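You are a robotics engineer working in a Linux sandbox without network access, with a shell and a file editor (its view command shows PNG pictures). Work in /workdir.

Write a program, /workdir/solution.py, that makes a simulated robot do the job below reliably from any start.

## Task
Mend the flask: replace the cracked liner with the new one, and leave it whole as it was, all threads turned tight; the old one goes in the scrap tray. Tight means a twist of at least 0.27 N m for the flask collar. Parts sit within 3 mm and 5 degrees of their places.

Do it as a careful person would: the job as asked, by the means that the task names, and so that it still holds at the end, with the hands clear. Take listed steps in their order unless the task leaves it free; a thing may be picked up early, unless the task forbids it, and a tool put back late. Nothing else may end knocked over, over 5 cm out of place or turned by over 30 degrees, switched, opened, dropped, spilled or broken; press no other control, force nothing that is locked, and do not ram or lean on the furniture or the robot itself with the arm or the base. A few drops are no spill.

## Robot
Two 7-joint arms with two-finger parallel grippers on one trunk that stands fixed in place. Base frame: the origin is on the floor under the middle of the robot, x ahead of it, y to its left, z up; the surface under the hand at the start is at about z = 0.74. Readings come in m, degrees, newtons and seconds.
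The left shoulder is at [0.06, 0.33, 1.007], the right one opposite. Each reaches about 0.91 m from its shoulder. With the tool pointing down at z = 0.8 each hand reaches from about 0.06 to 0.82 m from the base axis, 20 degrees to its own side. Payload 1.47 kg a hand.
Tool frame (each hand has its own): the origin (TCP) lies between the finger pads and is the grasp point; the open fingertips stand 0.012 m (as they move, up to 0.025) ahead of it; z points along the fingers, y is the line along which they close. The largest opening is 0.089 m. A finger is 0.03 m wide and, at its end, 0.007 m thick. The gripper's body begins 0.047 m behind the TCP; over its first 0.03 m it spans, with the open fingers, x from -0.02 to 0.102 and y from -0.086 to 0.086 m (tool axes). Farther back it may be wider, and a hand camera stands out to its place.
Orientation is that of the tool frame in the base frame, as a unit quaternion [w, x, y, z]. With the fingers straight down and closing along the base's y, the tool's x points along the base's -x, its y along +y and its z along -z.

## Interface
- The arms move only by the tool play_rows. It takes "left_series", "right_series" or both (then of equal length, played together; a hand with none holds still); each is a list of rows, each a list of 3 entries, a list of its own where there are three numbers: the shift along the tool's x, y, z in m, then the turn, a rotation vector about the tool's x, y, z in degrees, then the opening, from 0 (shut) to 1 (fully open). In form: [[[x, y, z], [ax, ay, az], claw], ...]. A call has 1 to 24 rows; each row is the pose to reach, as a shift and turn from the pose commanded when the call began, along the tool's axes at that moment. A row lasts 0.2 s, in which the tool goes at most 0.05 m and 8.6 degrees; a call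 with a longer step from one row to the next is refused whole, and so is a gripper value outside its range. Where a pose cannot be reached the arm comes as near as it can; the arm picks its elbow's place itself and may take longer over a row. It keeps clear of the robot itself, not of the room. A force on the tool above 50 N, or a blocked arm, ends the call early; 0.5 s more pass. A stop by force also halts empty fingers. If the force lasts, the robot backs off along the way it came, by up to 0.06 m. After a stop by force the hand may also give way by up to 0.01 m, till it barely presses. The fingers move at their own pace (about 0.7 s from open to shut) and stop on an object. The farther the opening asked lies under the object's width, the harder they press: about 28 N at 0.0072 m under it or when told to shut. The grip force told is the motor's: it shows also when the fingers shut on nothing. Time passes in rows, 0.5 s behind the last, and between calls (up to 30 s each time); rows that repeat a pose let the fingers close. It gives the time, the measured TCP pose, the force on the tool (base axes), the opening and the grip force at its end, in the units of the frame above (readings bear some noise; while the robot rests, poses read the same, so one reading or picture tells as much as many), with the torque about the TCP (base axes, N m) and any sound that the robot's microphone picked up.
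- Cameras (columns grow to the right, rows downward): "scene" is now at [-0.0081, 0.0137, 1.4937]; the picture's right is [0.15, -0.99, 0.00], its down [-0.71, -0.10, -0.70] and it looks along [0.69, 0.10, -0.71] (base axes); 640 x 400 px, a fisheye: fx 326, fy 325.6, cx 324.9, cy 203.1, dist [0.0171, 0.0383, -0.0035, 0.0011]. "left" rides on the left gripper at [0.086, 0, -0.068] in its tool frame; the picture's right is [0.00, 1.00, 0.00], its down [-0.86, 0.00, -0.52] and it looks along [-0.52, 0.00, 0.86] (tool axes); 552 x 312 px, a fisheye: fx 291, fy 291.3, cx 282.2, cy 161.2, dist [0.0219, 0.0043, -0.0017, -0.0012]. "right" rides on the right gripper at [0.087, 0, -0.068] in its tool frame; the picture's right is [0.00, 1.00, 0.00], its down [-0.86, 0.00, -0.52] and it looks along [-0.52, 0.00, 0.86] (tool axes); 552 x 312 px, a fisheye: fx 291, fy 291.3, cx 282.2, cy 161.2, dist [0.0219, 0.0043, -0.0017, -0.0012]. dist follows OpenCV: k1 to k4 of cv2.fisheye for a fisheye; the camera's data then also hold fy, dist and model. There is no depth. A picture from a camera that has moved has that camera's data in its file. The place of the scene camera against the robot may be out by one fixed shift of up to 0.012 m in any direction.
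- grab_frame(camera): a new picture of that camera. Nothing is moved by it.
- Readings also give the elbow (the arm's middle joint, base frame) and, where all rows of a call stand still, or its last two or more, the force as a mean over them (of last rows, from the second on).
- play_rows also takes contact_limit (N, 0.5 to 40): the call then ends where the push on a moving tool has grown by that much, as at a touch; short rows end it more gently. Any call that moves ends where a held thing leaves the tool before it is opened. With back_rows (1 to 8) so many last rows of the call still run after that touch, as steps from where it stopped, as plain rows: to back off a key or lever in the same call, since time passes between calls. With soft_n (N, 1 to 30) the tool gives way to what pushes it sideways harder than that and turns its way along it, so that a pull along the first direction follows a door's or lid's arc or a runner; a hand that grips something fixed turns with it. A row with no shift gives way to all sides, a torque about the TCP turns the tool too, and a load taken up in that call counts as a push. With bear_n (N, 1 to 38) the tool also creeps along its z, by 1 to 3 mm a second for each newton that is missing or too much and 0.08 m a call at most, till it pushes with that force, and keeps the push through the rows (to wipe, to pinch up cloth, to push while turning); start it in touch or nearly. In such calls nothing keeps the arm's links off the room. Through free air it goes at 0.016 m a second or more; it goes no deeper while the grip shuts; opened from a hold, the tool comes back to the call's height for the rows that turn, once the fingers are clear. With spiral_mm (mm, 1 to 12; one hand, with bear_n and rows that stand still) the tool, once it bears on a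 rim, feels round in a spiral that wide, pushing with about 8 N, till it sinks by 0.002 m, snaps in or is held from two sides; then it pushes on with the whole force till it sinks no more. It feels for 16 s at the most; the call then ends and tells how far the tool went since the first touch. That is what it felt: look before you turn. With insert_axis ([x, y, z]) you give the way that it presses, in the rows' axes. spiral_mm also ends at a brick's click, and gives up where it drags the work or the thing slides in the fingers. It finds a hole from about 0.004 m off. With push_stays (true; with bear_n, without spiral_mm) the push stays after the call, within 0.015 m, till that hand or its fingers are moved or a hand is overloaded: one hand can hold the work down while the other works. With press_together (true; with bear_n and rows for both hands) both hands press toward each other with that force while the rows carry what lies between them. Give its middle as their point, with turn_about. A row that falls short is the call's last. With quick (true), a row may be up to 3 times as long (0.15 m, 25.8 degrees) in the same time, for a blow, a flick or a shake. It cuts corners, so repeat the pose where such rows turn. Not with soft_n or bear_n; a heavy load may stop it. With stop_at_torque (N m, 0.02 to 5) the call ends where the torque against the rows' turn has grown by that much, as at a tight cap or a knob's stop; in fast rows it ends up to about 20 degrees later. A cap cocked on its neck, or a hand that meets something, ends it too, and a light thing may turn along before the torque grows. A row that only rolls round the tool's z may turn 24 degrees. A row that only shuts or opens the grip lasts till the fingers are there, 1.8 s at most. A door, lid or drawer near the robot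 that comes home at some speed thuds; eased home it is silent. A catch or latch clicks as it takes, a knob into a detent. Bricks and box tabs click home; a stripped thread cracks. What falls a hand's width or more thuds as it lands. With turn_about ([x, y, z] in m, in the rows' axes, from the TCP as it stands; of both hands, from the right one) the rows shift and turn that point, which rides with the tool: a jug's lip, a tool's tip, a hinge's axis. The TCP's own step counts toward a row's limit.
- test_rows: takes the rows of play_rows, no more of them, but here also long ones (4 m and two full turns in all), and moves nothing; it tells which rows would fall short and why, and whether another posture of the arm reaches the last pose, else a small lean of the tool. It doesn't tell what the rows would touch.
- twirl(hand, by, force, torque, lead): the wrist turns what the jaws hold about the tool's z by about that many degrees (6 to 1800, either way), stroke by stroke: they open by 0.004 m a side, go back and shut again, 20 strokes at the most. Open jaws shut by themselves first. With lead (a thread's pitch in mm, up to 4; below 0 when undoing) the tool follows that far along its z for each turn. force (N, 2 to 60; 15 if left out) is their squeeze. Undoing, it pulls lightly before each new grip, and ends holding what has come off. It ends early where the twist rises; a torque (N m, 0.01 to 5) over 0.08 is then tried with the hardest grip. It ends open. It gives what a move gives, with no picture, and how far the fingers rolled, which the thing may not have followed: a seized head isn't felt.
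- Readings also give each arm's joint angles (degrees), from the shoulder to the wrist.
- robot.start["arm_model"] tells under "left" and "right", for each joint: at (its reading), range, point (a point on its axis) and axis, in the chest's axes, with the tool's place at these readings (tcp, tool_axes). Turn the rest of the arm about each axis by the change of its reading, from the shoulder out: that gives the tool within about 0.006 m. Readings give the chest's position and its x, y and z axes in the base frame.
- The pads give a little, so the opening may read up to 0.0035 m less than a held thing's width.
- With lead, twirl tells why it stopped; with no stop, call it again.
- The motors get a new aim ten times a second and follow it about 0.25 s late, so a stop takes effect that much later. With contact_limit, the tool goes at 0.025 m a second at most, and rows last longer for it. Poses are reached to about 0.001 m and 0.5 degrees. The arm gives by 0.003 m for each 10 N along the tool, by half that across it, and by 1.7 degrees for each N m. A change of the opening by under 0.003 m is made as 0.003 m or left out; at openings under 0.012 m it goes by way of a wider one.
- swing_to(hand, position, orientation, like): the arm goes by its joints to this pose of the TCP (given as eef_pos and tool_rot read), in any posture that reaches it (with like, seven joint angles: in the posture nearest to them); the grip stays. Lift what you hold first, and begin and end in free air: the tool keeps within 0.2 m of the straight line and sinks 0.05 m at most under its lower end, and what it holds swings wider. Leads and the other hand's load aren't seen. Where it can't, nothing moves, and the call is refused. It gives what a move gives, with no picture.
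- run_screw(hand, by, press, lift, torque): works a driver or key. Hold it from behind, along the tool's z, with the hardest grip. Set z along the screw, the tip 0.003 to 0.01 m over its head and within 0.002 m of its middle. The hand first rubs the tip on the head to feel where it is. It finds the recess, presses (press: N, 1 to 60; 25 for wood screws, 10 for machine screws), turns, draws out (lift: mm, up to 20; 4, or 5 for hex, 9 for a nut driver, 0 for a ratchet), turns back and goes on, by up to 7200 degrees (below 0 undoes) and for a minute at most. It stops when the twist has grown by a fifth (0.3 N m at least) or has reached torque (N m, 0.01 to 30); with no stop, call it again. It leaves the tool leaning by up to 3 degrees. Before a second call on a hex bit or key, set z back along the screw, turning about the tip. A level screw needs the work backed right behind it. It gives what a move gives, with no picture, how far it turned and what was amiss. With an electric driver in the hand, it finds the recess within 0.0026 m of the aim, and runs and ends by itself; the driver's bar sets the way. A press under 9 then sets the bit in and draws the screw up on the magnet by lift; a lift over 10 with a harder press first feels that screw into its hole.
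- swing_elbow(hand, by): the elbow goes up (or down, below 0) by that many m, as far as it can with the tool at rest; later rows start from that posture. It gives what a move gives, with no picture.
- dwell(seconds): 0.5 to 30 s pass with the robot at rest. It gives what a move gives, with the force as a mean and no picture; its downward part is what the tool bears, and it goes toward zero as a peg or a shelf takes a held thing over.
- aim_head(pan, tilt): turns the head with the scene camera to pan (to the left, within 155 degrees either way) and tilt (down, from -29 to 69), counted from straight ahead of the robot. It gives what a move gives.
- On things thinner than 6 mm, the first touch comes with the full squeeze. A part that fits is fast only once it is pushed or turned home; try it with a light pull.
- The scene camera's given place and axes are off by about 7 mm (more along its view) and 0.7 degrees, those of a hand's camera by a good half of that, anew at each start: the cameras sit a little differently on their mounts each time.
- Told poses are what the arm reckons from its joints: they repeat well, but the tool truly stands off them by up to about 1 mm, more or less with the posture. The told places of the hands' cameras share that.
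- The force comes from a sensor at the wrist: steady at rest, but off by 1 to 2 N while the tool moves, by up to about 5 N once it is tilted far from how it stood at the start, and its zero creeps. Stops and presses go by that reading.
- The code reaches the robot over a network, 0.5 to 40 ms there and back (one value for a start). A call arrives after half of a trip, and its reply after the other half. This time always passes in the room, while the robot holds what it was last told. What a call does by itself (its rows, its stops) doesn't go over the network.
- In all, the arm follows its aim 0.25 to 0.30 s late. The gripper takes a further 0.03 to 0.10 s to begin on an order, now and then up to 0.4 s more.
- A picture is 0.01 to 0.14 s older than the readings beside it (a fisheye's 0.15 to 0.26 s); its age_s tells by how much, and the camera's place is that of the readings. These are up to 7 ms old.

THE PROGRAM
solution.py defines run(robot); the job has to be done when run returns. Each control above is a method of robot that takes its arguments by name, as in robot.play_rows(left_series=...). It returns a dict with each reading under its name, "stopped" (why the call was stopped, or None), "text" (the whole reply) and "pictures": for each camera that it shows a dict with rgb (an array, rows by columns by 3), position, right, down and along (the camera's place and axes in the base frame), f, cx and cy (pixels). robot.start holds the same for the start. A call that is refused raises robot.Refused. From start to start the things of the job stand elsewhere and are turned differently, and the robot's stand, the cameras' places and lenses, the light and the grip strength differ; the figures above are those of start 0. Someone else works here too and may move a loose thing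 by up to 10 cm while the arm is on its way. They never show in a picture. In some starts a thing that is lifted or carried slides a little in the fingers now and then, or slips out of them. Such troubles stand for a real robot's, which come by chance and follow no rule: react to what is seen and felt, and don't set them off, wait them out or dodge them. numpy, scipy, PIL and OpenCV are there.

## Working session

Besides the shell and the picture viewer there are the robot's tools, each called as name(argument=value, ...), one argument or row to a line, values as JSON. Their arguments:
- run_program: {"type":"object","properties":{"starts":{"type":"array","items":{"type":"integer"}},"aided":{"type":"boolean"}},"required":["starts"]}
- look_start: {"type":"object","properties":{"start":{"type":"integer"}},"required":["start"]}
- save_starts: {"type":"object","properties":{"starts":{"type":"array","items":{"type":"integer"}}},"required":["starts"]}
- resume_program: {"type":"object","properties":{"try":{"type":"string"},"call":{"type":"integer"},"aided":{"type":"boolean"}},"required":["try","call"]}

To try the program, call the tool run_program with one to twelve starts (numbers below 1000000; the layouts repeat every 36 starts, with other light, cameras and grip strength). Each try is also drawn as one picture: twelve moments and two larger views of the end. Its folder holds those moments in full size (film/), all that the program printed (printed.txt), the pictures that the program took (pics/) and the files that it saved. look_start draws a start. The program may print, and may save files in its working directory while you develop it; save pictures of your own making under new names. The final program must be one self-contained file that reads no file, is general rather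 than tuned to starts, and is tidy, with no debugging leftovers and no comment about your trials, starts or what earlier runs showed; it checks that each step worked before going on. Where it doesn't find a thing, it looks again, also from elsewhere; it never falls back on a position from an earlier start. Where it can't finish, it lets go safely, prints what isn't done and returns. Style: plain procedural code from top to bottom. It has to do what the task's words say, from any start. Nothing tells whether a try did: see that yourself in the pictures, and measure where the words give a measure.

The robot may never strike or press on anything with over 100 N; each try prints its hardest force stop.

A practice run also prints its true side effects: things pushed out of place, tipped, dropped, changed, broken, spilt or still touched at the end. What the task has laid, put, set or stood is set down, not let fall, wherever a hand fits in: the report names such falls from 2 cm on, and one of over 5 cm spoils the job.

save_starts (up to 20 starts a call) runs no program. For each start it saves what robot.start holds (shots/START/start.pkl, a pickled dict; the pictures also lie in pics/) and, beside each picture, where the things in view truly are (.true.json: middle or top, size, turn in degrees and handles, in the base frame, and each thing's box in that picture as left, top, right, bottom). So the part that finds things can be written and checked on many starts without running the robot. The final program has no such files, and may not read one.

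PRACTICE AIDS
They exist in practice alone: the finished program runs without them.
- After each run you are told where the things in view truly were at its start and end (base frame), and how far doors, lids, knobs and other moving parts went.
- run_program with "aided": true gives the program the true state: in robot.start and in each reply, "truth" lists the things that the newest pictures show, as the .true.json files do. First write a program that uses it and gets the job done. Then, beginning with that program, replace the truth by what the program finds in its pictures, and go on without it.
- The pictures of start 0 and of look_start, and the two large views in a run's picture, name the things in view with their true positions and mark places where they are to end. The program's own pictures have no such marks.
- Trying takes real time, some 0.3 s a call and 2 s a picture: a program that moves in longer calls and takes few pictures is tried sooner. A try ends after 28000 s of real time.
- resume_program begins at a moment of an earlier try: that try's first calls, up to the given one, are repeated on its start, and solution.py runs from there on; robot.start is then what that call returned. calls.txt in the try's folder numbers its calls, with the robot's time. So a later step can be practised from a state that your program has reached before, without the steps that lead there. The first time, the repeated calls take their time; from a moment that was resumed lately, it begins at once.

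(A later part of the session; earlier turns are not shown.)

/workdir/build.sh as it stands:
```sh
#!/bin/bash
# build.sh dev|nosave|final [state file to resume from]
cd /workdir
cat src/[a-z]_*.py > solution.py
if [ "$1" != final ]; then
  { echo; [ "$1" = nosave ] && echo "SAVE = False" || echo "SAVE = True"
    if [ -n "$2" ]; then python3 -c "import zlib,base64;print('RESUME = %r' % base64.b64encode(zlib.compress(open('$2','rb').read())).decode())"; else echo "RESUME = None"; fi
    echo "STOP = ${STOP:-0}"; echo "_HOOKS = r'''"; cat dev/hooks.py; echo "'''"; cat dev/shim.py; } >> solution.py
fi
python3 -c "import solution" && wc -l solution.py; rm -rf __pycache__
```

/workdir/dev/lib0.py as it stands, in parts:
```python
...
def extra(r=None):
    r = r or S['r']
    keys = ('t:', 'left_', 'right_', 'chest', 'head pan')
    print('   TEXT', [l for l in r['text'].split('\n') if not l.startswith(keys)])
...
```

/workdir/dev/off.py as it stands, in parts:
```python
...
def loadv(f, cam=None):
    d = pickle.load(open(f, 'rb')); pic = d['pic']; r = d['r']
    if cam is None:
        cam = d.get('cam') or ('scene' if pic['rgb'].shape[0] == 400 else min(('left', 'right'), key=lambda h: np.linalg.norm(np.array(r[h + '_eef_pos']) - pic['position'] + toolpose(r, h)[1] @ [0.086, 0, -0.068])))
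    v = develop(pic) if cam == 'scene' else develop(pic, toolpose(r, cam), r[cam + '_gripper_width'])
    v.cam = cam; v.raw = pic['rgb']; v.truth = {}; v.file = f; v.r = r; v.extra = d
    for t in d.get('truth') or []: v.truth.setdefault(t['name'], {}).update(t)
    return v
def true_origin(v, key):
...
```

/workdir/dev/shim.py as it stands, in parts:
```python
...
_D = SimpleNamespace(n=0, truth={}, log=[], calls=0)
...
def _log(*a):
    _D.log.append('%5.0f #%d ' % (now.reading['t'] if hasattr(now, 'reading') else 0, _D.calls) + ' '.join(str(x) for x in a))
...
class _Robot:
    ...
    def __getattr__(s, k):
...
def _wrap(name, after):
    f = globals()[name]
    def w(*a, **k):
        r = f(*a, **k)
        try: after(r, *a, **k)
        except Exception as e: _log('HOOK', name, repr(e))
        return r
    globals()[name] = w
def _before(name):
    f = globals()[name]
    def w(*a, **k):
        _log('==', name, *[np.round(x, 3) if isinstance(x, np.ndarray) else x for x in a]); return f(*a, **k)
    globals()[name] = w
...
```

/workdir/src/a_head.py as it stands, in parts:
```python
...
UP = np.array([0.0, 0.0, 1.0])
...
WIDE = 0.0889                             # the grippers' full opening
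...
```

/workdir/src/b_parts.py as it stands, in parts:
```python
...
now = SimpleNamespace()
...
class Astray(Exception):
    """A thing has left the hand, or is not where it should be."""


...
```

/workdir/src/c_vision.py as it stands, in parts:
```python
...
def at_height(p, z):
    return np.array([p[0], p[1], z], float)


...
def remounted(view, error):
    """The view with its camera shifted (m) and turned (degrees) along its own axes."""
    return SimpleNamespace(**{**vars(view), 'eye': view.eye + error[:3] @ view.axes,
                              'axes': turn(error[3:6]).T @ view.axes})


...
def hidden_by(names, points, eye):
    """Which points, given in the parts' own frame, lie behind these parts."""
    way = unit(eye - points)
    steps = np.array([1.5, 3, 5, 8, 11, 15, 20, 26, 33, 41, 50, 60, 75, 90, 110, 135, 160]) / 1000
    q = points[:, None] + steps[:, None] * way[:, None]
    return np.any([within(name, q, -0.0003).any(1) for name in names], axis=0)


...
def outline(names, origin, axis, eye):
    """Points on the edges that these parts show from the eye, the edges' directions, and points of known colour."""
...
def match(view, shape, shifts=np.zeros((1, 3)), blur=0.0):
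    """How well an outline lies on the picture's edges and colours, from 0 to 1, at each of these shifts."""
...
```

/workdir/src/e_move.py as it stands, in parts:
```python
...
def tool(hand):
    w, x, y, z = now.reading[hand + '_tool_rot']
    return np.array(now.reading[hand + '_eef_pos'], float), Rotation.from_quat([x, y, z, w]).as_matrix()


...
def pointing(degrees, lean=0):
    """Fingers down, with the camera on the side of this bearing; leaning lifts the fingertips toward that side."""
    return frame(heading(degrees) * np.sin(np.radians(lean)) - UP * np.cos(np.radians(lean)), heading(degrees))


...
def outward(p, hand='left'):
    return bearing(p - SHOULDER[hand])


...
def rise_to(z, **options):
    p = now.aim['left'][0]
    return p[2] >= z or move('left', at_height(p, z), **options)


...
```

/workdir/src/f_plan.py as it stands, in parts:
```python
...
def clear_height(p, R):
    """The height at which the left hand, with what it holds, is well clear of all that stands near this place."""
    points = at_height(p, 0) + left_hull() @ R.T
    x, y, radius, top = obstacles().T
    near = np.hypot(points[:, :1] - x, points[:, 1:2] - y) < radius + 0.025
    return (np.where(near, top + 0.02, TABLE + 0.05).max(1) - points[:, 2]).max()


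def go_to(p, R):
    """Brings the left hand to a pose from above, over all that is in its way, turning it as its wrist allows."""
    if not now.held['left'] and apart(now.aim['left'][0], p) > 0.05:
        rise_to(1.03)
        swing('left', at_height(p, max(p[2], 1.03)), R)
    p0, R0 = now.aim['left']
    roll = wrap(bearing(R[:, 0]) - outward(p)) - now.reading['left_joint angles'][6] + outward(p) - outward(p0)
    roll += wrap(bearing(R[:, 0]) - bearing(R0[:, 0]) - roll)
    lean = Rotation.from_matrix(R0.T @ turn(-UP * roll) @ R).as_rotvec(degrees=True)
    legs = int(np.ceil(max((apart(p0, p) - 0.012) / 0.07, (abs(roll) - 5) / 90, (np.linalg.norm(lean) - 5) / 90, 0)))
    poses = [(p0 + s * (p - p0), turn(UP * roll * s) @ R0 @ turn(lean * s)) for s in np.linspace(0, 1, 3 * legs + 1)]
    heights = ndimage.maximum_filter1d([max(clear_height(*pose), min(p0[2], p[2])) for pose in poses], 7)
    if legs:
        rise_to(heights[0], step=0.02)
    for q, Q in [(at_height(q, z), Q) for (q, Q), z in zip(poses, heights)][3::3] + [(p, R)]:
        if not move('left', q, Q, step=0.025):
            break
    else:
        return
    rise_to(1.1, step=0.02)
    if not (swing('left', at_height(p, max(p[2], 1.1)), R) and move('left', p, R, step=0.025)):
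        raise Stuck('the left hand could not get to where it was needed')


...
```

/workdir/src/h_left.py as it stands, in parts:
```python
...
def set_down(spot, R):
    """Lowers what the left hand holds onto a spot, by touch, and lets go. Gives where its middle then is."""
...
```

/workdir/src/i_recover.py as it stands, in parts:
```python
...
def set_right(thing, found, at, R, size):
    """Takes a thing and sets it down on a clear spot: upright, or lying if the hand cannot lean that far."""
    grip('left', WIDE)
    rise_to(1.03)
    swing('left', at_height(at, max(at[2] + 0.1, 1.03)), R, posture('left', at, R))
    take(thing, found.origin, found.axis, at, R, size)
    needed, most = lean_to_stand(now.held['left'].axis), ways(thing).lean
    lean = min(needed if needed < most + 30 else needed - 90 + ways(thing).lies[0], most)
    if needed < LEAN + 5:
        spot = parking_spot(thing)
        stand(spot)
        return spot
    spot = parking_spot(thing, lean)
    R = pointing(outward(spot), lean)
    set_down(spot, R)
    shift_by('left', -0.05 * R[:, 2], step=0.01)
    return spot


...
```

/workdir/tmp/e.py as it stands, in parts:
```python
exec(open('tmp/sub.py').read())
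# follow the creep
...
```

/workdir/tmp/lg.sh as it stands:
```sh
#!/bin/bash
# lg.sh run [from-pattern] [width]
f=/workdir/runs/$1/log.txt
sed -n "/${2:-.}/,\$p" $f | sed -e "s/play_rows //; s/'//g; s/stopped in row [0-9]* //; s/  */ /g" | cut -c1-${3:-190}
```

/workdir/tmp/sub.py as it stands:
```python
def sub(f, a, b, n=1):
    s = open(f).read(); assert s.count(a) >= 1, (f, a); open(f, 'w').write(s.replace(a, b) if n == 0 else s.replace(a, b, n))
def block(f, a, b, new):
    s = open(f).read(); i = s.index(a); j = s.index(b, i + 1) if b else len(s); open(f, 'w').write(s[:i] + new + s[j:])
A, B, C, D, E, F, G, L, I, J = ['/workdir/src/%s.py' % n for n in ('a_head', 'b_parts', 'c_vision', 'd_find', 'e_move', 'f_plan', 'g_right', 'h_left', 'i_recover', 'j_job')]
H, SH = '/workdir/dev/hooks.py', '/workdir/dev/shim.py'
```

```bash
cd /workdir; cat > tmp/pk2.py <<'EOF'
exec(open('/workdir/dev/off.py').read())
import re
nums = lambda s: np.array([float(x) for x in re.findall(r'-?\d+\.?\d*(?:e-?\d+)?', s)])
rows=[]
for d in sorted(glob.glob('/workdir/runs/05[04]_start*')):
    L=open(d+'/log.txt').read().split('\n'); th=None
    for l in L:
        if '== put_on' in l: th=l.split('put_on ')[1]; T=[]; n=None
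        elif '== ' in l and 'stand' not in l: th=None
        if th=='new liner' and 'look_at_top' in l: shell_t=nums(l.split('[')[1].split(']')[0])
        if th!='collar': continue
        if 'look_at_top' in l: n=int(l.split('search v')[1].split()[0]); tgt=nums(l.split('[')[1].split(']')[0])
        if "touch ['shift_by', 'lower_in']" in l: T.append(nums(l.split('] [')[1]))
        if 'lower_in True' in l and T:
            v=loadv(d+'/v%03d.pkl'%n); st=v.extra['state']; side=st['side']; v=remounted(v,st['mount']['left'])
            c,s=np.cos(np.radians(side)),np.sin(np.radians(side)); M=np.array([[c,s,0],[-s,c,0]])*1000
            ok=tgt+at_height(T[-1]-T[0],0)
            ts,tl=true_origin(v,'shell'),true_origin(v,'new')
            v.floor=0.74+0.136-0.012
            # shell alone, hidden by liner and seal
            def shp(o):
                p,t,_=outline(['shell'],o,UP,v.eye); k=~hidden_by(['liner','seal'],p-tgt,v.eye-tgt); return p[k],t[k],[]
            sh=np.mgrid[-16:17,-16:17,:1].reshape(3,-1).T*0.00025
            sc=match(v,shp(tgt),sh); se=tgt+sh[sc.argmax()]
            f=lambda x: (M@x).round(1)
            print(d[14:],'%2d'%len(T),'ok-tgt',f(ok-tgt),'trueshell-tgt',f(ts-tgt) if ts is not None else None,'trueliner-tgt',f(tl-tgt) if tl is not None else None,'shell_t-tgt',f(shell_t-tgt),'flask-tgt',f(st['flask']-tgt),'shellnow-tgt',f(se-tgt),round(sc.max(),2))
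            T=[]
EOF
python3 tmp/pk2.py
```

```text
050_start62  9 ok-tgt [2.1 0. ] trueshell-tgt [-1.2 -1. ] trueliner-tgt [-1.1 -0.5] shell_t-tgt [-1.  -1.2] flask-tgt [-1.3 -1.5] shellnow-tgt [-0.5 -0.1] 0.78
050_start63  9 ok-tgt [ 1.7 -1.1] trueshell-tgt [ 1.5 -0.1] trueliner-tgt [0.8 0.2] shell_t-tgt [-0.3 -0.6] flask-tgt [-1.5 -1.4] shellnow-tgt [2.1 0.1] 0.77
050_start64  2 ok-tgt [ 1.5 -0.2] trueshell-tgt [-0.6 -0.4] trueliner-tgt [-0.4  1. ] shell_t-tgt [-1.  -1.4] flask-tgt [-0.2 -0.2] shellnow-tgt [ 2.3 -0.6] 0.78
050_start65 27 ok-tgt [ 1. -1.] trueshell-tgt [-0.2 -1. ] trueliner-tgt [-0.8 -0.6] shell_t-tgt [-1.  -0.9] flask-tgt [ 0.4 -2.8] shellnow-tgt [ 5.1 -0.4] 0.78
050_start66  3 ok-tgt [-0.   0.6] trueshell-tgt [-3.1  0.8] trueliner-tgt [-3.1  0.7] shell_t-tgt [-3.7  0.9] flask-tgt [-3.2  0.4] shellnow-tgt [-2.7  1.9] 0.76
050_start67  1 ok-tgt [0. 0.] trueshell-tgt [0.9 0.7] trueliner-tgt [0.6 1.4] shell_t-tgt [-0.1 -0.3] flask-tgt [ 0.5 -0.3] shellnow-tgt [ 1.8 -0.1] 0.78
050_start68  3 ok-tgt [-0.2 -0.5] trueshell-tgt [-0.3 -0.1] trueliner-tgt [-0.1 -0.2] shell_t-tgt [-1.6 -0.3] flask-tgt [-2.3 -0.6] shellnow-tgt [ 4.4 -0. ] 0.79
050_start69  4 ok-tgt [0.9 0. ] trueshell-tgt [ 0.3 -0.6] trueliner-tgt [-0.4  0.3] shell_t-tgt [-0.  -0.3] flask-tgt [ 1.3 -1.1] shellnow-tgt [ 0.9 -0.2] 0.74
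050_start70 27 ok-tgt [ 1.6 -0.3] trueshell-tgt [ 1.6 -0.6] trueliner-tgt [ 1.9 -0.7] shell_t-tgt [-0.4 -0.5] flask-tgt [-1.  -1.8] shellnow-tgt [-0.5 -0.2] 0.74
050_start71  2 ok-tgt [ 0.3 -0.6] trueshell-tgt [1.3 0.1] trueliner-tgt [ 0.5 -0.7] shell_t-tgt [-0.9 -0.2] flask-tgt [ 0.1 -0.5] shellnow-tgt [2.8 0.2] 0.79
050_start72  1 ok-tgt [0. 0.] trueshell-tgt [ 2.6 -0.5] trueliner-tgt [ 1.4 -0.6] shell_t-tgt [ 0.1 -0.4] flask-tgt [ 0.4 -0.9] shellnow-tgt [ 2.5 -0.4] 0.75
054_start73  2 ok-tgt [ 0.7 -1. ] trueshell-tgt [ 0.9 -0.4] trueliner-tgt [0.9 0.5] shell_t-tgt [-0.2 -0.7] flask-tgt [-0.2 -1. ] shellnow-tgt [-0.4  0. ] 0.82
054_start74  4 ok-tgt [1.1 0.1] trueshell-tgt [-0.4  1.2] trueliner-tgt [1.2 0.5] shell_t-tgt [-2.  -0.2] flask-tgt [-2.3 -0.2] shellnow-tgt [0.4 0.3] 0.77
054_start75  1 ok-tgt [0. 0.] trueshell-tgt [-0.1 -0.1] trueliner-tgt [-0.1  1. ] shell_t-tgt [-0.5 -0.8] flask-tgt [-0.6 -0.8] shellnow-tgt [ 2.1 -0.8] 0.78
054_start76 10 ok-tgt [ 2.4 -1.3] trueshell-tgt [ 2.  -1.1] trueliner-tgt [ 1.5 -0.7] shell_t-tgt [-0.2 -0.9] flask-tgt [ 0.5 -2. ] shellnow-tgt [0.1 0.3] 0.74
054_start77  2 ok-tgt [ 0.6 -1.2] trueshell-tgt [-0.1  0.3] trueliner-tgt [-0.   0.8] shell_t-tgt [-0.4 -0.5] flask-tgt [-0.3 -1.2] shellnow-tgt [-0.5  0.2] 0.75
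054_start78  6 ok-tgt [ 1.3 -1. ] trueshell-tgt [0.2 0.6] trueliner-tgt [-0.4  0.6] shell_t-tgt [-0.4 -0.8] flask-tgt [-0.5 -1.6] shellnow-tgt [0.  0.4] 0.78
054_start79  1 ok-tgt [0. 0.] trueshell-tgt [0.1 0.5] trueliner-tgt [-1.1  0.2] shell_t-tgt [-0.5 -0.2] flask-tgt [ 0.  -0.5] shellnow-tgt [-0.9 -0.2] 0.84
054_start80 17 ok-tgt [3.1 0.9] trueshell-tgt [-0.1  0.1] trueliner-tgt [-0.8 -0.3] shell_t-tgt [0.2 0.7] flask-tgt [ 1.  -0.4] shellnow-tgt [0.3 0.9] 0.85
054_start81  1 ok-tgt [0. 0.] trueshell-tgt [-1.3 -0.7] trueliner-tgt [-1.5  0.2] shell_t-tgt [-2.7  0.2] flask-tgt [-5.1 -1. ] shellnow-tgt [-0.6 -0.8] 0.75
054_start82  1 ok-tgt [0. 0.] trueshell-tgt [0.5 0.1] trueliner-tgt [-0.3 -1. ] shell_t-tgt [-0.9  0.2] flask-tgt [-1.9 -0.5] shellnow-tgt [-0.2  0.8] 0.75
054_start83  1 ok-tgt [0. 0.] trueshell-tgt [ 1.  -0.1] trueliner-tgt [ 0.9 -0.1] shell_t-tgt [-0.6 -0. ] flask-tgt [-0.2 -0.1] shellnow-tgt [-0.7  0.7] 0.74
054_start87  2 ok-tgt [ 0.5 -1. ] trueshell-tgt [ 0.3 -1.3] trueliner-tgt [ 0.1 -0.3] shell_t-tgt [-0.4 -0.8] flask-tgt [-0.3 -1. ] shellnow-tgt [-3.2 -1.3] 0.81
```

```bash
cd /workdir; python3 - <<'EOF'
exec(open('tmp/sub.py').read())
import glob
def anywhere(a,b):
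    f=[f for f in glob.glob('src/*.py') if a in open(f).read()]; assert len(f)==1,(a,f); sub(f[0],a,b)
anywhere("""    else:
        return
    rise_to(1.1, step=0.02)
""","""    else:
        if abs(now.reading['left_joint angles'][4]) < 75:
            return
    rise_to(1.1, step=0.02)
""")
anywhere("""    R = pointing(outward(spot), lean)
    set_down(spot, R)
""","""    R = pointing(outward(spot), lean)
    level = pointing(outward(spot), -10)
    go_to(at_height(spot, clear_height(spot, level)), level)
    set_down(spot, R)
""")
open('tmp/sub.py','a').write('''
import glob as _g
def anywhere(a, b):
    f = [f for f in _g.glob('/workdir/src/*.py') if a in open(f).read()]; assert len(f) == 1, (a, f); sub(f[0], a, b)
''')
EOF
cat > dev/exp_slip.py <<'EOF'

import random as _rnd
_S = SimpleNamespace(rng=None, count=0)
def _play(s, **kw):
    if _S.rng is None: _S.rng = _rnd.Random(str(s.start['left_joint angles']) + str(s.start['right_joint angles']) + str(_SALT))
    for hand in ('left', 'right'):
        rows, held = kw.get(hand + '_series'), now.held[hand]
        if not rows or not held: continue
        if not hasattr(held, 'slip'):
            r = _S.rng
            held.slip = 99 if r.random() > _P or _S.count >= _MAX else r.uniform(0.03, 0.12) if r.random() < 0.6 else r.uniform(0.12, 0.6)
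        path = np.linalg.norm([w[0] for w in rows], axis=1)
        if path[-1] < held.slip or 'contact_limit' in kw or path[-1] < 1e-4:
            held.slip = max(held.slip - path[-1], 0.001); continue
        k = int(np.argmax(path >= held.slip)); held.slip = 99; _S.count += 1
        wide = min((held.width + 0.008) / WIDE, 1)
        new = rows[:k] + [[w[0], w[1], wide] for w in (rows[k:k + 3] + [rows[-1]] * 3)[:3]]
        new = new[-24:] if len(new) <= 24 else new[:24]
        _log('!! SLIP', held.thing, np.round(tool(hand)[0] + tool(hand)[1] @ rows[k][0], 3))
        _Robot.__getattr__(s, 'play_rows')(**{hand + '_series': new})
        r = _Robot.__getattr__(s, 'play_rows')(**{hand + '_series': [[[0, 0, 0], [0, 0, 0], 0]]})
        r = dict(r); r['stopped'] = 'the held thing left the tool'
        return r
    return _Robot.__getattr__(s, 'play_rows')(**kw)
_Robot.play_rows = _play
_wrap('withdraw_right', lambda r: _log('   withdrew'))
for _n in ('make_room', 'push_over', 'regain_shell'): _before(_n)
EOF
slipb() { cp tmp/hooks_base.py dev/hooks.py; echo "_SALT, _P, _MAX = $1, $2, $3" >> dev/hooks.py; cat dev/exp_slip.py >> dev/hooks.py; ./build.sh dev $4; cp tmp/hooks_base.py dev/hooks.py; }
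declare -f slipb > tmp/fn.sh; slipb 1 0.25 4
```

```text
1786 solution.py
```

run_program(
  starts=[88,89,90,91,92,93,94,95,96,97,98,99],
  aided=true,
)

```text
start 88: the program ran to its end; ended at 1325 s after 739 calls; force stops 0; side effects: none; picture: runs/055_start88/film.png
truly, at the start (base frame, m): flask shell middle [0.565, 0.216, 0.808], turned -46.0 degrees; new liner middle [0.558, 0.39, 0.838], turned -137.0 degrees; flask cup middle [0.58, 0.2, 0.939], turned -46.0 degrees; flask collar middle [0.58, 0.2, 0.898], turned -46.0 degrees; scrap tray top [0.561, -0.02, 0.744], turned -98.0 degrees
truly, at the end (base frame, m): flask shell middle [0.567, 0.214, 0.808], turned -51.0 degrees; flask cup middle [0.582, 0.197, 0.939], turned 150.0 degrees; flask collar middle [0.581, 0.197, 0.898], turned -1.0 degrees; cracked liner middle [0.577, -0.015, 0.833], turned -167.0 degrees; scrap tray top [0.561, -0.02, 0.744], turned -98.0 degrees; brass frog middle [0.53, -0.33, 0.776], turned -93.0 degrees
The flask is mended and the old liner is in the scrap tray.

start 89: the program ran to its end; ended at 553 s after 267 calls; force stops 0; side effects: none; picture: runs/055_start89/film.png
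truly, at the start (base frame, m): flask shell middle [0.634, 0.218, 0.808], turned -53.0 degrees; new liner middle [0.627, 0.429, 0.838], turned 179.0 degrees; flask cup middle [0.647, 0.201, 0.939], turned -53.0 degrees; flask collar middle [0.647, 0.201, 0.898], turned -53.0 degrees; scrap tray top [0.626, -0.016, 0.744], turned -63.0 degrees
truly, at the end (base frame, m): 
Stopped: the hand cannot get at the seal. Not done: take off the seal, take off the old liner, fit the new liner, fit the seal, fit the collar, fit the stopper, fit the cup, put the flask back, scrap the old liner.

start 90: the program ran to its end; ended at 491 s after 242 calls; force stops 0; side effects: wj cup on the floor; picture: runs/055_start90/film.png
truly, at the start (base frame, m): flask shell middle [0.668, 0.063, 0.808], turned -108.0 degrees; new liner middle [0.558, 0.306, 0.838], turned -120.0 degrees; flask cup middle [0.661, 0.043, 0.939], turned -108.0 degrees; flask collar middle [0.661, 0.043, 0.898], turned -108.0 degrees; scrap tray top [0.551, -0.131, 0.744], turned -83.0 degrees
truly, at the end (base frame, m): flask shell middle [0.437, 0.102, 0.808], turned -94.0 degrees; new liner middle [0.558, 0.306, 0.838], turned -120.0 degrees; stopper middle [0.435, 0.08, 0.933], turned -94.0 degrees; flask collar middle [0.435, 0.08, 0.898], turned -94.0 degrees; scrap tray top [0.551, -0.131, 0.744], turned -83.0 degrees; brass frog middle [0.53, -0.43, 0.776], turned -93.0 degrees
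Stopped: the cup was not found. Not done: take off the cup, take off the stopper, take off the collar, take off the seal, take off the old liner, fit the new liner, fit the seal, fit the collar, fit the stopper, fit the cup, put the flask back, scrap the old liner.

start 91: the program ran to its end; ended at 814 s after 433 calls; force stops 0; side effects: none; picture: runs/055_start91/film.png
truly, at the start (base frame, m): flask shell middle [0.556, 0.12, 0.808], turned -96.0 degrees; new liner middle [0.593, 0.464, 0.838], turned 142.0 degrees; flask cup middle [0.553, 0.098, 0.939], turned -96.0 degrees; flask collar middle [0.553, 0.098, 0.898], turned -96.0 degrees; scrap tray top [0.577, -0.082, 0.744], turned -104.0 degrees; soap bar middle [0.39, -0.21, 0.751], turned -97.0 degrees; scrap tray middle [0.577, -0.082, 0.755], turned -104.0 degrees
truly, at the end (base frame, m): flask shell middle [0.436, 0.109, 0.808], turned -89.0 degrees; new liner middle [0.594, 0.464, 0.838], turned 142.0 degrees; stopper middle [0.625, 0.268, 0.758], turned 88.0 degrees; flask cup middle [0.333, 0.248, 0.763], turned 46.0 degrees; flask collar middle [0.437, 0.087, 0.898], turned -89.0 degrees; cracked liner middle [0.436, 0.088, 0.837], turned -89.0 degrees; scrap tray top [0.577, -0.082, 0.744], turned -104.0 degrees; brass frog middle [0.53, -0.33, 0.776], turned -93.0 degrees
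Stopped: the stopper could not be stood up. Not done: take off the stopper, take off the collar, take off the seal, take off the old liner, fit the new liner, fit the seal, fit the collar, fit the stopper, fit the cup, put the flask back, scrap the old liner.

start 92: the program ran to its end; ended at 972 s after 529 calls; force stops 0; side effects: none; picture: runs/055_start92/film.png
truly, at the start (base frame, m): flask shell middle [0.536, 0.19, 0.808], turned -93.0 degrees; new liner middle [0.601, 0.392, 0.838], turned -52.0 degrees; flask cup middle [0.535, 0.168, 0.939], turned -93.0 degrees; flask collar middle [0.535, 0.168, 0.898], turned -93.0 degrees; scrap tray top [0.688, -0.079, 0.744], turned -90.0 degrees
truly, at the end (base frame, m): flask shell middle [0.538, 0.187, 0.808], turned -93.0 degrees; flask cup middle [0.537, 0.165, 0.939], turned -93.0 degrees; flask collar middle [0.537, 0.166, 0.898], turned -68.0 degrees; cracked liner middle [0.657, -0.062, 0.833], turned -96.0 degrees; scrap tray top [0.688, -0.079, 0.744], turned -90.0 degrees; brass frog middle [0.58, -0.33, 0.776], turned -93.0 degrees
The flask is mended and the old liner is in the scrap tray.

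start 93: the program ran to its end; ended at 923 s after 487 calls; force stops 0; side effects: none; picture: runs/055_start93/film.png
truly, at the start (base frame, m): flask shell middle [0.619, 0.207, 0.808], turned -54.0 degrees; new liner middle [0.747, 0.471, 0.838], turned 114.0 degrees; flask cup middle [0.632, 0.19, 0.939], turned -54.0 degrees; flask collar middle [0.632, 0.19, 0.898], turned -54.0 degrees; scrap tray top [0.702, 0.02, 0.744], turned -106.0 degrees
truly, at the end (base frame, m): flask shell middle [0.504, 0.146, 0.808], turned -31.0 degrees; stopper middle [0.524, 0.134, 0.933], turned 57.0 degrees; flask cup middle [0.523, 0.135, 0.939], turned -20.0 degrees; flask collar middle [0.523, 0.135, 0.898], turned 91.0 degrees; cracked liner middle [0.469, 0.529, 0.829], turned 32.0 degrees; scrap tray top [0.702, 0.02, 0.744], turned -106.0 degrees; brass frog middle [0.63, -0.28, 0.776], turned -93.0 degrees
Stopped: the flask could not be carried. Not done: put the flask back, scrap the old liner.

start 94: the program ran to its end; ended at 885 s after 459 calls; force stops 0; side effects: none; picture: runs/055_start94/film.png
truly, at the start (base frame, m): flask shell middle [0.681, -0.036, 0.808], turned -85.0 degrees; new liner middle [0.649, 0.314, 0.838], turned 106.0 degrees; flask cup middle [0.683, -0.058, 0.939], turned -85.0 degrees; flask collar middle [0.683, -0.058, 0.898], turned -85.0 degrees; scrap tray top [0.599, -0.225, 0.744], turned -93.0 degrees
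truly, at the end (base frame, m): flask shell middle [0.681, -0.103, 0.803], turned 52.0 degrees; flask cup middle [0.788, -0.194, 0.773], turned 142.0 degrees; flask collar middle [0.751, -0.161, 0.781], turned 49.0 degrees; cracked liner middle [0.566, 0.479, 0.829], turned -8.0 degrees; scrap tray top [0.597, -0.242, 0.744], turned -100.0 degrees; brass frog middle [0.58, -0.48, 0.776], turned -93.0 degrees; soap bar middle [0.44, -0.36, 0.751], turned -97.0 degrees; scrap tray middle [0.597, -0.242, 0.755], turned -100.0 degrees
Stopped: the flask does not stand whole in its place. Not done: put the flask back, scrap the old liner.

start 95: the program ran to its end; ended at 1172 s after 647 calls; force stops 0; side effects: none; picture: runs/055_start95/film.png
truly, at the start (base frame, m): flask shell middle [0.618, 0.066, 0.808], turned -89.0 degrees; new liner middle [0.695, 0.328, 0.838], turned -43.0 degrees; flask cup middle [0.619, 0.044, 0.939], turned -89.0 degrees; flask collar middle [0.619, 0.044, 0.898], turned -89.0 degrees; scrap tray top [0.646, -0.17, 0.744], turned -74.0 degrees
truly, at the end (base frame, m): flask shell middle [0.639, 0.053, 0.808], turned -151.0 degrees; flask cup middle [0.62, 0.043, 0.939], turned 117.0 degrees; flask collar middle [0.62, 0.043, 0.898], turned -107.0 degrees; cracked liner middle [0.59, -0.18, 0.833], turned -151.0 degrees; scrap tray top [0.646, -0.17, 0.744], turned -74.0 degrees; brass frog middle [0.63, -0.48, 0.776], turned -93.0 degrees; soap bar middle [0.49, -0.36, 0.751], turned -97.0 degrees
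The flask is mended and the old liner is in the scrap tray.

start 96: the program ran to its end; ended at 548 s after 282 calls; force stops 0; side effects: wj liner cracked was dropped, not set down; picture: runs/055_start96/film.png
truly, at the start (base frame, m): flask shell middle [0.664, 0.131, 0.808], turned -79.0 degrees; new liner middle [0.704, 0.484, 0.838], turned -125.0 degrees; flask cup middle [0.669, 0.109, 0.939], turned -79.0 degrees; flask collar middle [0.669, 0.109, 0.898], turned -79.0 degrees; scrap tray top [0.616, -0.065, 0.744], turned -95.0 degrees; soap bar middle [0.44, -0.21, 0.751], turned -97.0 degrees
truly, at the end (base frame, m): flask shell middle [0.295, 0.099, 0.772], turned -87.0 degrees; new liner middle [0.704, 0.484, 0.838], turned -125.0 degrees; neck seal middle [0.577, 0.185, 0.746], turned -47.0 degrees; stopper middle [0.484, 0.265, 0.759], turned -13.0 degrees; flask cup middle [0.258, 0.477, 0.763], turned 131.0 degrees; flask collar middle [0.419, 0.36, 0.776], turned 38.0 degrees; cracked liner middle [0.342, 0.213, 0.772], turned -109.0 degrees; scrap tray top [0.616, -0.065, 0.744], turned -95.0 degrees; brass frog middle [0.58, -0.33, 0.776], turned -93.0 degrees
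Stopped: the right hand did not get hold of the shell. Not done: take off the old liner, fit the new liner, fit the seal, fit the collar, fit the stopper, fit the cup, put the flask back, scrap the old liner.

start 97: the program ran to its end; ended at 856 s after 473 calls; force stops 0; side effects: none; picture: runs/055_start97/film.png
truly, at the start (base frame, m): flask shell middle [0.6, 0.012, 0.808], turned -88.0 degrees; new liner middle [0.538, 0.312, 0.838], turned -32.0 degrees; flask cup middle [0.6, -0.01, 0.939], turned -88.0 degrees; flask collar middle [0.6, -0.01, 0.898], turned -88.0 degrees; scrap tray top [0.565, -0.166, 0.744], turned -78.0 degrees; soap bar middle [0.39, -0.36, 0.751], turned -97.0 degrees; scrap tray middle [0.565, -0.166, 0.755], turned -78.0 degrees
truly, at the end (base frame, m): flask shell middle [0.599, 0.008, 0.808], turned -89.0 degrees; flask cup middle [0.6, -0.014, 0.939], turned -90.0 degrees; flask collar middle [0.6, -0.014, 0.898], turned -35.0 degrees; cracked liner middle [0.563, -0.165, 0.833], turned -81.0 degrees; brass frog middle [0.53, -0.48, 0.776], turned -93.0 degrees; soap bar middle [0.39, -0.36, 0.751], turned -97.0 degrees
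The flask is mended and the old liner is in the scrap tray.

start 98: the program ran to its end; ended at 1809 s after 835 calls; force stops 0; side effects: none; picture: runs/055_start98/film.png
truly, at the start (base frame, m): flask shell middle [0.525, 0.165, 0.808], turned -66.0 degrees; new liner middle [0.575, 0.344, 0.838], turned -24.0 degrees; flask cup middle [0.534, 0.145, 0.939], turned -66.0 degrees; flask collar middle [0.534, 0.145, 0.898], turned -66.0 degrees; scrap tray top [0.536, -0.06, 0.744], turned -112.0 degrees
truly, at the end (base frame, m): flask shell middle [0.399, 0.137, 0.808], turned -57.0 degrees; new liner middle [0.411, 0.119, 0.837], turned -64.0 degrees; stopper middle [0.397, 0.393, 0.759], turned -20.0 degrees; flask cup middle [0.357, 0.305, 0.763], turned 124.0 degrees; flask collar middle [0.402, 0.144, 0.919], turned 10.0 degrees; cracked liner middle [0.333, 0.633, 0.829], turned 16.0 degrees; scrap tray top [0.536, -0.06, 0.744], turned -112.0 degrees; brass frog middle [0.58, -0.38, 0.776], turned -93.0 degrees; soap bar middle [0.44, -0.26, 0.751], turned -97.0 degrees
Stopped: the collar was not found. Not done: fit the collar, fit the stopper, fit the cup, put the flask back, scrap the old liner.

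start 99: the program ran to its end; ended at 1014 s after 528 calls; force stops 0; side effects: none; picture: runs/055_start99/film.png
truly, at the start (base frame, m): flask shell middle [0.607, 0.226, 0.808], turned -84.0 degrees; new liner middle [0.659, 0.442, 0.838], turned -72.0 degrees; flask cup middle [0.61, 0.204, 0.939], turned -84.0 degrees; flask collar middle [0.61, 0.204, 0.898], turned -84.0 degrees; scrap tray top [0.61, 0.026, 0.744], turned -75.0 degrees; scrap tray middle [0.61, 0.026, 0.755], turned -75.0 degrees; soap bar middle [0.39, -0.16, 0.751], turned -97.0 degrees; brass frog middle [0.53, -0.28, 0.776], turned -93.0 degrees
truly, at the end (base frame, m): flask shell middle [0.399, 0.132, 0.808], turned -77.0 degrees; new liner middle [0.405, 0.11, 0.837], turned -113.0 degrees; neck seal middle [0.406, 0.109, 0.903], turned -164.0 degrees; stopper middle [0.395, 0.359, 0.759], turned -54.0 degrees; flask collar middle [0.329, 0.296, 0.784], turned -32.0 degrees; cracked liner middle [0.509, 0.622, 0.829], turned -11.0 degrees; scrap tray top [0.61, 0.026, 0.744], turned -75.0 degrees; brass frog middle [0.53, -0.28, 0.776], turned -93.0 degrees
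Stopped: the left hand could not get to where it was needed. Not done: fit the collar, fit the stopper, fit the cup, put the flask back, scrap the old liner.
```

```bash
cd /workdir; for s in 88 89 90 91 92 93 94 95 96 97 98 99; do echo "--- $s"; grep -E "SLIP|!! rec|recovered|let_go|make_room|push_over|withdrew" runs/055_start$s/log.txt | sed 's/  */ /g; s/ left the hand//' | cut -c1-90 | tr '\n' '|' | cut -c1-900; echo; done
```

```text
--- 88
 404 #207 !! SLIP old liner [0.542 0.107 1.036]| 407 #209 !! recover old liner the old liner| 461 #239 !! SLIP old liner [0.512 0.237 0.88 ]| 580 #304 recovered old liner [0.5067 0.7275 0.7321]| 868 #448 !! SLIP stopper [0.382 0.341 0.894]| 871 #450 !! recover stopper the stopper| 912 #472 recovered stopper [0.3824 0.3511 0.5657]| 992 #529 !! SLIP cup [0.348 0.302 0.87 ]| 995 #531 !! recover cup the cup| 1170 #630 recovered cup [0.3102 0.6869 0.5636]| 1262 #688 withdrew|

--- 89
 146 #93 !! SLIP cup [0.377 0.224 0.97 ]| 149 #95 !! recover cup the cup| 183 #116 recovered cup [0.6272 0.2711 0.5636]| 392 #191 !! SLIP seal [0.435 0.129 0.979]| 395 #193 !! recover seal the seal| 473 #232 == push_over namespace(origin=array([0.2355, 0.2739, 0.761 ]), axis=array([0.994| 530 #259 == let_go| 553 #267 withdrew|

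--- 90
 138 #91 !! SLIP cup [0.409 0.14 1.005]| 141 #93 !! recover cup the cup| 316 #171 withdrew| 480 #241 == let_go|

--- 91
 176 #116 !! recover stopper the stopper| 800 #425 == let_go| 814 #433 withdrew|

--- 92
 811 #428 withdrew| 841 #453 !! recover old liner the old liner| 893 #475 recovered old liner [0.7104 0.0563 0.7317]|

--- 93
 72 #39 !! SLIP flask [0.562 0.15 0.864]| 96 #52 !! SLIP flask [0.472 0.108 0.836]| 338 #161 !! SLIP collar [0.426 0.086 1.014]| 341 #163 !! recover collar the collar| 436 #201 recovered collar [0.403 0.3696 0.618 ]| 908 #480 == let_go| 910 #482 touch ['let_go', 'run'] [0.517, 0.1287, 0.8226]| 923 #487 withdrew|

--- 94
 360 #176 !! SLIP seal [0.435 0.11 0.979]| 363 #178 !! recover seal the seal| 423 #212 recovered seal [0.3346 0.3577 0.5821]| 870 #450 withdrew| 880 #458 == let_go|

--- 95
 73 #39 !! SLIP flask [0.596 0.045 0.838]| 96 #54 !! SLIP flask [0.468 0.074 0.838]| 180 #114 !! SLIP cup [0.453 0.122 1.005]| 182 #116 !! recover cup the cup| 284 #175 !! SLIP cup [0.463 0.395 0.825]| 447 #273 recovered cup [0.4912 0.39 0.5636]| 1111 #597 withdrew|

--- 96
 373 #186 !! recover seal the seal did not stay standing| 428 #217 recovered seal [0.577 0.1845 0.5816]| 461 #233 !! SLIP old liner [0.454 0.203 1.078]| 464 #235 !! recover old liner the old liner| 499 #255 == make_room [0.341 0.212 0.675]| 509 #258 !! SLIP flask [0.432 0.075 0.856]| 512 #261 touch ['carry_flask', 'make_room'] [0.4311, 0.0743, 0.8648]| 521 #266 !! SLIP flask [0.432 0.059 0.865]| 524 #269 touch ['carry_flask', 'make_room'] [0.431, 0.0449, 0.8671]| 526 #272 touch ['hold_shell', 'make_room'] [0.4317, 0.0442, 0.8645]| 531 #275 == let_go| 548 #282 withdrew|

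--- 97
 797 #427 withdrew|

--- 98
 509 #281 !! recover seal the seal could not be gripped| 549 #303 recovered seal [0.4618 0.5505 0.5813]| 640 #369 !! SLIP collar [0.412 0.119 1.03 ]| 643 #371 !! recover collar the collar| 1196 #598 withdrew| 1796 #833 == let_go|

--- 99
 558 #325 !! SLIP collar [0.3 0.364 0.886]| 561 #327 !! recover collar the collar| 601 #349 recovered collar [0.3007 0.3684 0.6173]| 637 #372 !! SLIP collar [0.334 0.288 0.973]| 639 #374 !! recover collar the collar| 1000 #519 == let_go| 1014 #526 withdrew|
```

```bash
cd /workdir; tmp/lg.sh 055_start94 "== put_flask_back" 220; sed -n 428,459p runs/055_start94/calls.txt | tr '\n' ' '; echo; tmp/lg.sh 055_start91 "== take_off stopper" 170 | head -50
```

```text
 845 #435 == put_flask_back
 850 #438 == carry_flask [ 0.684 -0.057 0.74 ] 202.26578518235468
 854 #441 shell 0.0781 227 [-28. 64. 61. 142. 163. 64. 129.]
 859 #444 touch [carry_flask, put_flask_back] [0.6774, -0.0628, 0.8332]
 870 #450 withdrew
 876 #455 search v53 cup 1 0.03 [ 0.6927 -0.0833 0.74 ] score 0.15 err [-95.3 110.7 165.7] tilt 110 put_flask_back
 880 #458 search v54 cup 1 0.03 [ 0.6625 -0.0822 0.74 ] score 0.22 err [-125.5 111.8 165.7] tilt 110 put_flask_back
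 880 #458 == let_go
428 831.8 s play_rows 429 833.0 s play_rows 430 834.9 s play_rows 431 835.7 s play_rows 432 837.1 s play_rows 433 841.3 s play_rows 434 843.5 s play_rows 435 844.6 s play_rows 436 845.6 s play_rows 437 848.5 s swing_to 438 850.0 s play_rows 439 851.0 s play_rows 440 852.0 s play_rows 441 853.7 s play_rows 442 855.4 s play_rows 443 859.0 s play_rows 444 860.6 s play_rows 445 861.5 s play_rows 446 862.3 s play_rows 447 864.5 s play_rows 448 866.0 s play_rows 449 867.7 s play_rows 450 870.0 s swing_to 451 871.8 s swing_to 452 873.5 s swing_to 453 874.5 s aim_head 454 875.6 s dwell 455 875.6 s grab_frame 456 879.4 s swing_to 457 880.4 s dwell 458 880.4 s grab_frame 459 884.6 s swing_to 
 154 #100 == take_off stopper
 161 #106 search v20 stopper 1 0.005 [0.4357 0.0877 0.74 ] score 0.90 err [-1.3 -0.3 -0. ] tilt 0 look_at_top
 168 #110 took stopper 0.0392 [ 26. -4. 6. 122. 1. 62. -100.] [0.2, -0.1, 0.0]
 171 #112 == stand [0.588 0.216 0.74 ]
 174 #116 [move, go_to, set_down] [heard: thud, (left hand): the held thing left the tool; the commanded pose is now the measured one] L [0.5886, 0.2166, 0.9072] w 0.0 R 
 176 #116 !! recover stopper the stopper left the hand
 186 #123 free v21 stopper 1 [0.7494 0.1237 0.7737] elev 42 brg 125 score 0.12 w -10 true [0.334, 0.357, 0.759] 180
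 199 #126 free v22 stopper 1 [0.5446 0.0277 0.7607] elev 45 brg -48 score 0.28 w -1 true [0.334, 0.357, 0.759] 180
 213 #129 free v23 stopper 1 [0.337 0.3596 0.7577] elev 33 brg -90 score 0.71 w 24 true [0.334, 0.357, 0.759] 180
 242 #143 free v26 stopper 3 [0.3338 0.3573 0.7585] elev -89 brg 100 score 0.82 w 147 true [0.334, 0.357, 0.759] 180
 242 #143 grip (array([0.333, 0.362, 0.769]), brg 96 lean -25 need 154, np.float64(0.038799999999999994))
 255 #149 touch [take, set_right] [0.3334, 0.3616, 0.7734]
 267 #156 free v27 stopper 1 [0.3343 0.3576 0.77 ] elev -90 brg -63 score 0.86 w 34 true [0.334, 0.357, 0.759] 180
 297 #171 free v30 stopper 3 [0.3336 0.3575 0.7588] elev -89 brg 99 score 0.84 w 152 true [0.334, 0.357, 0.759] 180
 297 #171 grip (array([0.333, 0.362, 0.77 ]), brg 96 lean -25 need 154, np.float64(0.038799999999999994))
 310 #177 touch [take, set_right] [0.3339, 0.3622, 0.7734]
 314 #178 took stopper 0.0392 [-13. -6. -7. 162. 40. 38. 41.] [-3.0, 0.4, 12.5]
 330 #191 touch [set_down, set_right] [0.6359, 0.266, 0.7698]
 336 #192 set_down [0.6359 0.2659 0.7698] [ 15. 41. -10. 134. -5. -47. 9.]
 343 #198 free v31 stopper 1 [0.6248 0.2686 0.7572] elev 22 brg -6 score 0.78 w 32 true [0.625, 0.268, 0.758] 65
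 373 #213 free v34 stopper 3 [0.6239 0.2681 0.757 ] elev 23 brg -6 score 0.86 w 111 true [0.625, 0.268, 0.758] 65
 373 #213 grip (array([0.638, 0.267, 0.77 ]), brg -6 lean -25 need 42, np.float64(0.038799999999999994))
 380 #215 swing False left [ 36. 21. -38. 84. 13. 79. 111.]
 387 #220 touch [take, set_right] [0.6378, 0.2664, 0.7908]
 398 #227 free v35 stopper 1 [0.6246 0.2685 0.758 ] elev 23 brg -8 score 0.76 w 31 true [0.625, 0.268, 0.758] 65
 427 #242 free v38 stopper 3 [0.6238 0.2685 0.7566] elev 23 brg -7 score 0.85 w 111 true [0.625, 0.268, 0.758] 65
 427 #242 grip (array([0.638, 0.267, 0.77 ]), brg -7 lean -25 need 42, np.float64(0.038799999999999994))
 436 #244 swing False left [ 38. 22. -40. 83. 14. 80. 111.]
 444 #249 touch [take, set_right] [0.6381, 0.266, 0.7888]
 456 #256 free v39 stopper 1 [0.6247 0.269 0.7584] elev 23 brg -8 score 0.76 w 31 true [0.625, 0.268, 0.758] 65
 488 #271 free v42 stopper 3 [0.624 0.2682 0.7569] elev 23 brg -7 score 0.86 w 111 true [0.625, 0.268, 0.758] 65
 488 #271 grip (array([0.638, 0.266, 0.77 ]), brg -7 lean -25 need 42, np.float64(0.038799999999999994))
 496 #273 swing False left [ 39. 22. -42. 83. 15. 80. 110.]
 503 #278 touch [take, set_right] [0.639, 0.2664, 0.7898]
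 514 #285 free v43 stopper 1 [0.6246 0.2685 0.7576] elev 22 brg -6 score 0.75 w 30 true [0.625, 0.268, 0.758] 65
 546 #300 free v46 stopper 3 [0.6239 0.2683 0.7567] elev 23 brg -7 score 0.85 w 110 true [0.625, 0.268, 0.758] 65
 546 #300 grip (array([0.638, 0.267, 0.77 ]), brg -7 lean -25 need 42, np.float64(0.038799999999999994))
 554 #302 swing False left [ 38. 22. -41. 83. 15. 80. 111.]
 561 #307 touch [take, set_right] [0.6391, 0.2667, 0.7887]
 571 #314 free v47 stopper 1 [0.6248 0.2685 0.7564] elev 23 brg -8 score 0.75 w 31 true [0.625, 0.268, 0.758] 65
 604 #329 free v50 stopper 3 [0.6238 0.2682 0.7568] elev 23 brg -7 score 0.86 w 110 true [0.625, 0.268, 0.758] 65
 604 #329 grip (array([0.638, 0.266, 0.77 ]), brg -7 lean -25 need 42, np.float64(0.038799999999999994))
 612 #331 swing False left [ 38. 22. -40. 83. 14. 80. 111.]
 618 #336 touch [take, set_right] [0.6382, 0.2658, 0.7865]
 629 #343 free v51 stopper 1 [0.6247 0.2685 0.7573] elev 22 brg -7 score 0.75 w 31 true [0.625, 0.268, 0.758] 65
 661 #358 free v54 stopper 3 [0.6239 0.2684 0.7566] elev 23 brg -7 score 0.84 w 109 true [0.625, 0.268, 0.758] 65
 661 #358 grip (array([0.638, 0.267, 0.77 ]), brg -7 lean -25 need 42, np.float64(0.038799999999999994))
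 670 #360 swing False left [ 39. 23. -42. 83. 15. 80. 110.]
 676 #365 touch [take, set_right] [0.6392, 0.2664, 0.7873]
 687 #372 free v55 stopper 1 [0.6248 0.2685 0.7585] elev 22 brg -7 score 0.76 w 31 true [0.625, 0.268, 0.758] 65
```

View /workdir/runs/055_start94/film.png

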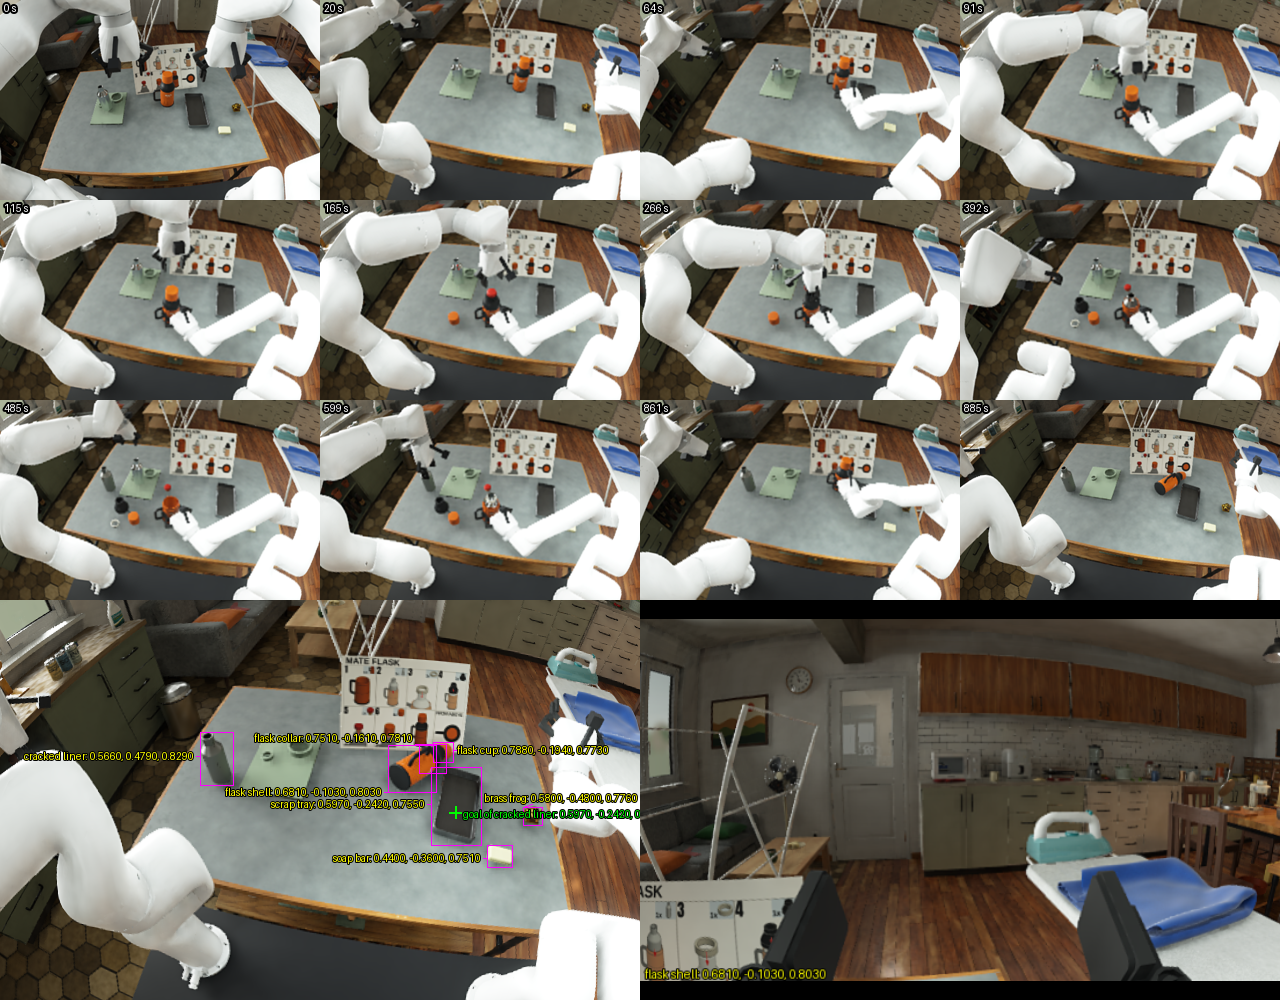

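```bash
cd /workdir; cat > dev/exp_film.py <<'EOF'

def _film(s, **kw):
    r = _Robot.__getattr__(s, 'play_rows')(**kw)
    if _D.calls >= _FROM:
        g = s.r.grab_frame(camera=_CAM); tr = {}
        for t in g.get('truth') or []: tr.setdefault(t['name'], {}).update(t)
        cv2.imwrite('f%03d.png' % _D.calls, g['pictures'][_CAM]['rgb'][:, :, ::-1])
        _log('   film', _HAND, r[_HAND + '_eef_pos'], r[_HAND + '_force'], r[_HAND + '_wrist_torque'], r[_HAND + '_gripper_width'], np.round(r[_HAND + '_joint angles']), [(k, tr[k].get('centre'), tr[k].get('tilt'), tr[k].get('foot_top_z')) for k in _WHAT if k in tr])
    return r
_Robot.play_rows = _film
EOF
cat >> tmp/fn.sh <<'EOF'
expb() { cp tmp/hooks_base.py dev/hooks.py; echo "$2" >> dev/hooks.py; [ -n "$1" ] && cat dev/$1 >> dev/hooks.py; ./build.sh dev $3; cp tmp/hooks_base.py dev/hooks.py; }
EOF
. tmp/fn.sh; ls runs/055_start94/state_*; STOP=16 expb exp_film.py "_FROM, _CAM, _HAND, _WHAT = 438, 'scene', 'right', ['flask shell', 'flask cup']" runs/055_start94/state_435.pkl
```

```text
runs/055_start94/state_0.pkl
runs/055_start94/state_100.pkl
runs/055_start94/state_122.pkl
runs/055_start94/state_146.pkl
runs/055_start94/state_20.pkl
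runs/055_start94/state_212.pkl
runs/055_start94/state_239.pkl
runs/055_start94/state_280.pkl
runs/055_start94/state_318.pkl
runs/055_start94/state_360.pkl
runs/055_start94/state_395.pkl
runs/055_start94/state_435.pkl
runs/055_start94/state_45.pkl
runs/055_start94/state_69.pkl
runs/055_start94/state_78.pkl
1769 solution.py
```

resume_program(
  try="055_start94",
  call=435,
  aided=true,
)

```text
start 94: the program ran to its end; ended at 874 s after 32 calls; force stops 0; side effects: none; picture: runs/056_start94/film.png
truly, at the start (base frame, m): flask shell middle [0.681, -0.036, 0.808], turned -85.0 degrees; new liner middle [0.649, 0.314, 0.838], turned 106.0 degrees; flask cup middle [0.683, -0.058, 0.939], turned -85.0 degrees; flask collar middle [0.683, -0.058, 0.898], turned -85.0 degrees; scrap tray top [0.599, -0.225, 0.744], turned -93.0 degrees
truly, at the end (base frame, m): flask shell middle [0.588, -0.035, 0.808], turned -24.0 degrees; new liner middle [0.607, -0.045, 0.837], turned 105.0 degrees; flask cup middle [0.608, -0.044, 0.939], turned -33.0 degrees; flask collar middle [0.608, -0.044, 0.898], turned 25.0 degrees; cracked liner middle [0.566, 0.479, 0.829], turned -8.0 degrees; scrap tray top [0.599, -0.225, 0.744], turned -93.0 degrees; brass frog middle [0.58, -0.48, 0.776], turned -93.0 degrees; soap bar middle [0.44, -0.36, 0.751], turned -97.0 degrees; scrap tray middle [0.599, -0.225, 0.755], turned -93.0 degrees
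```

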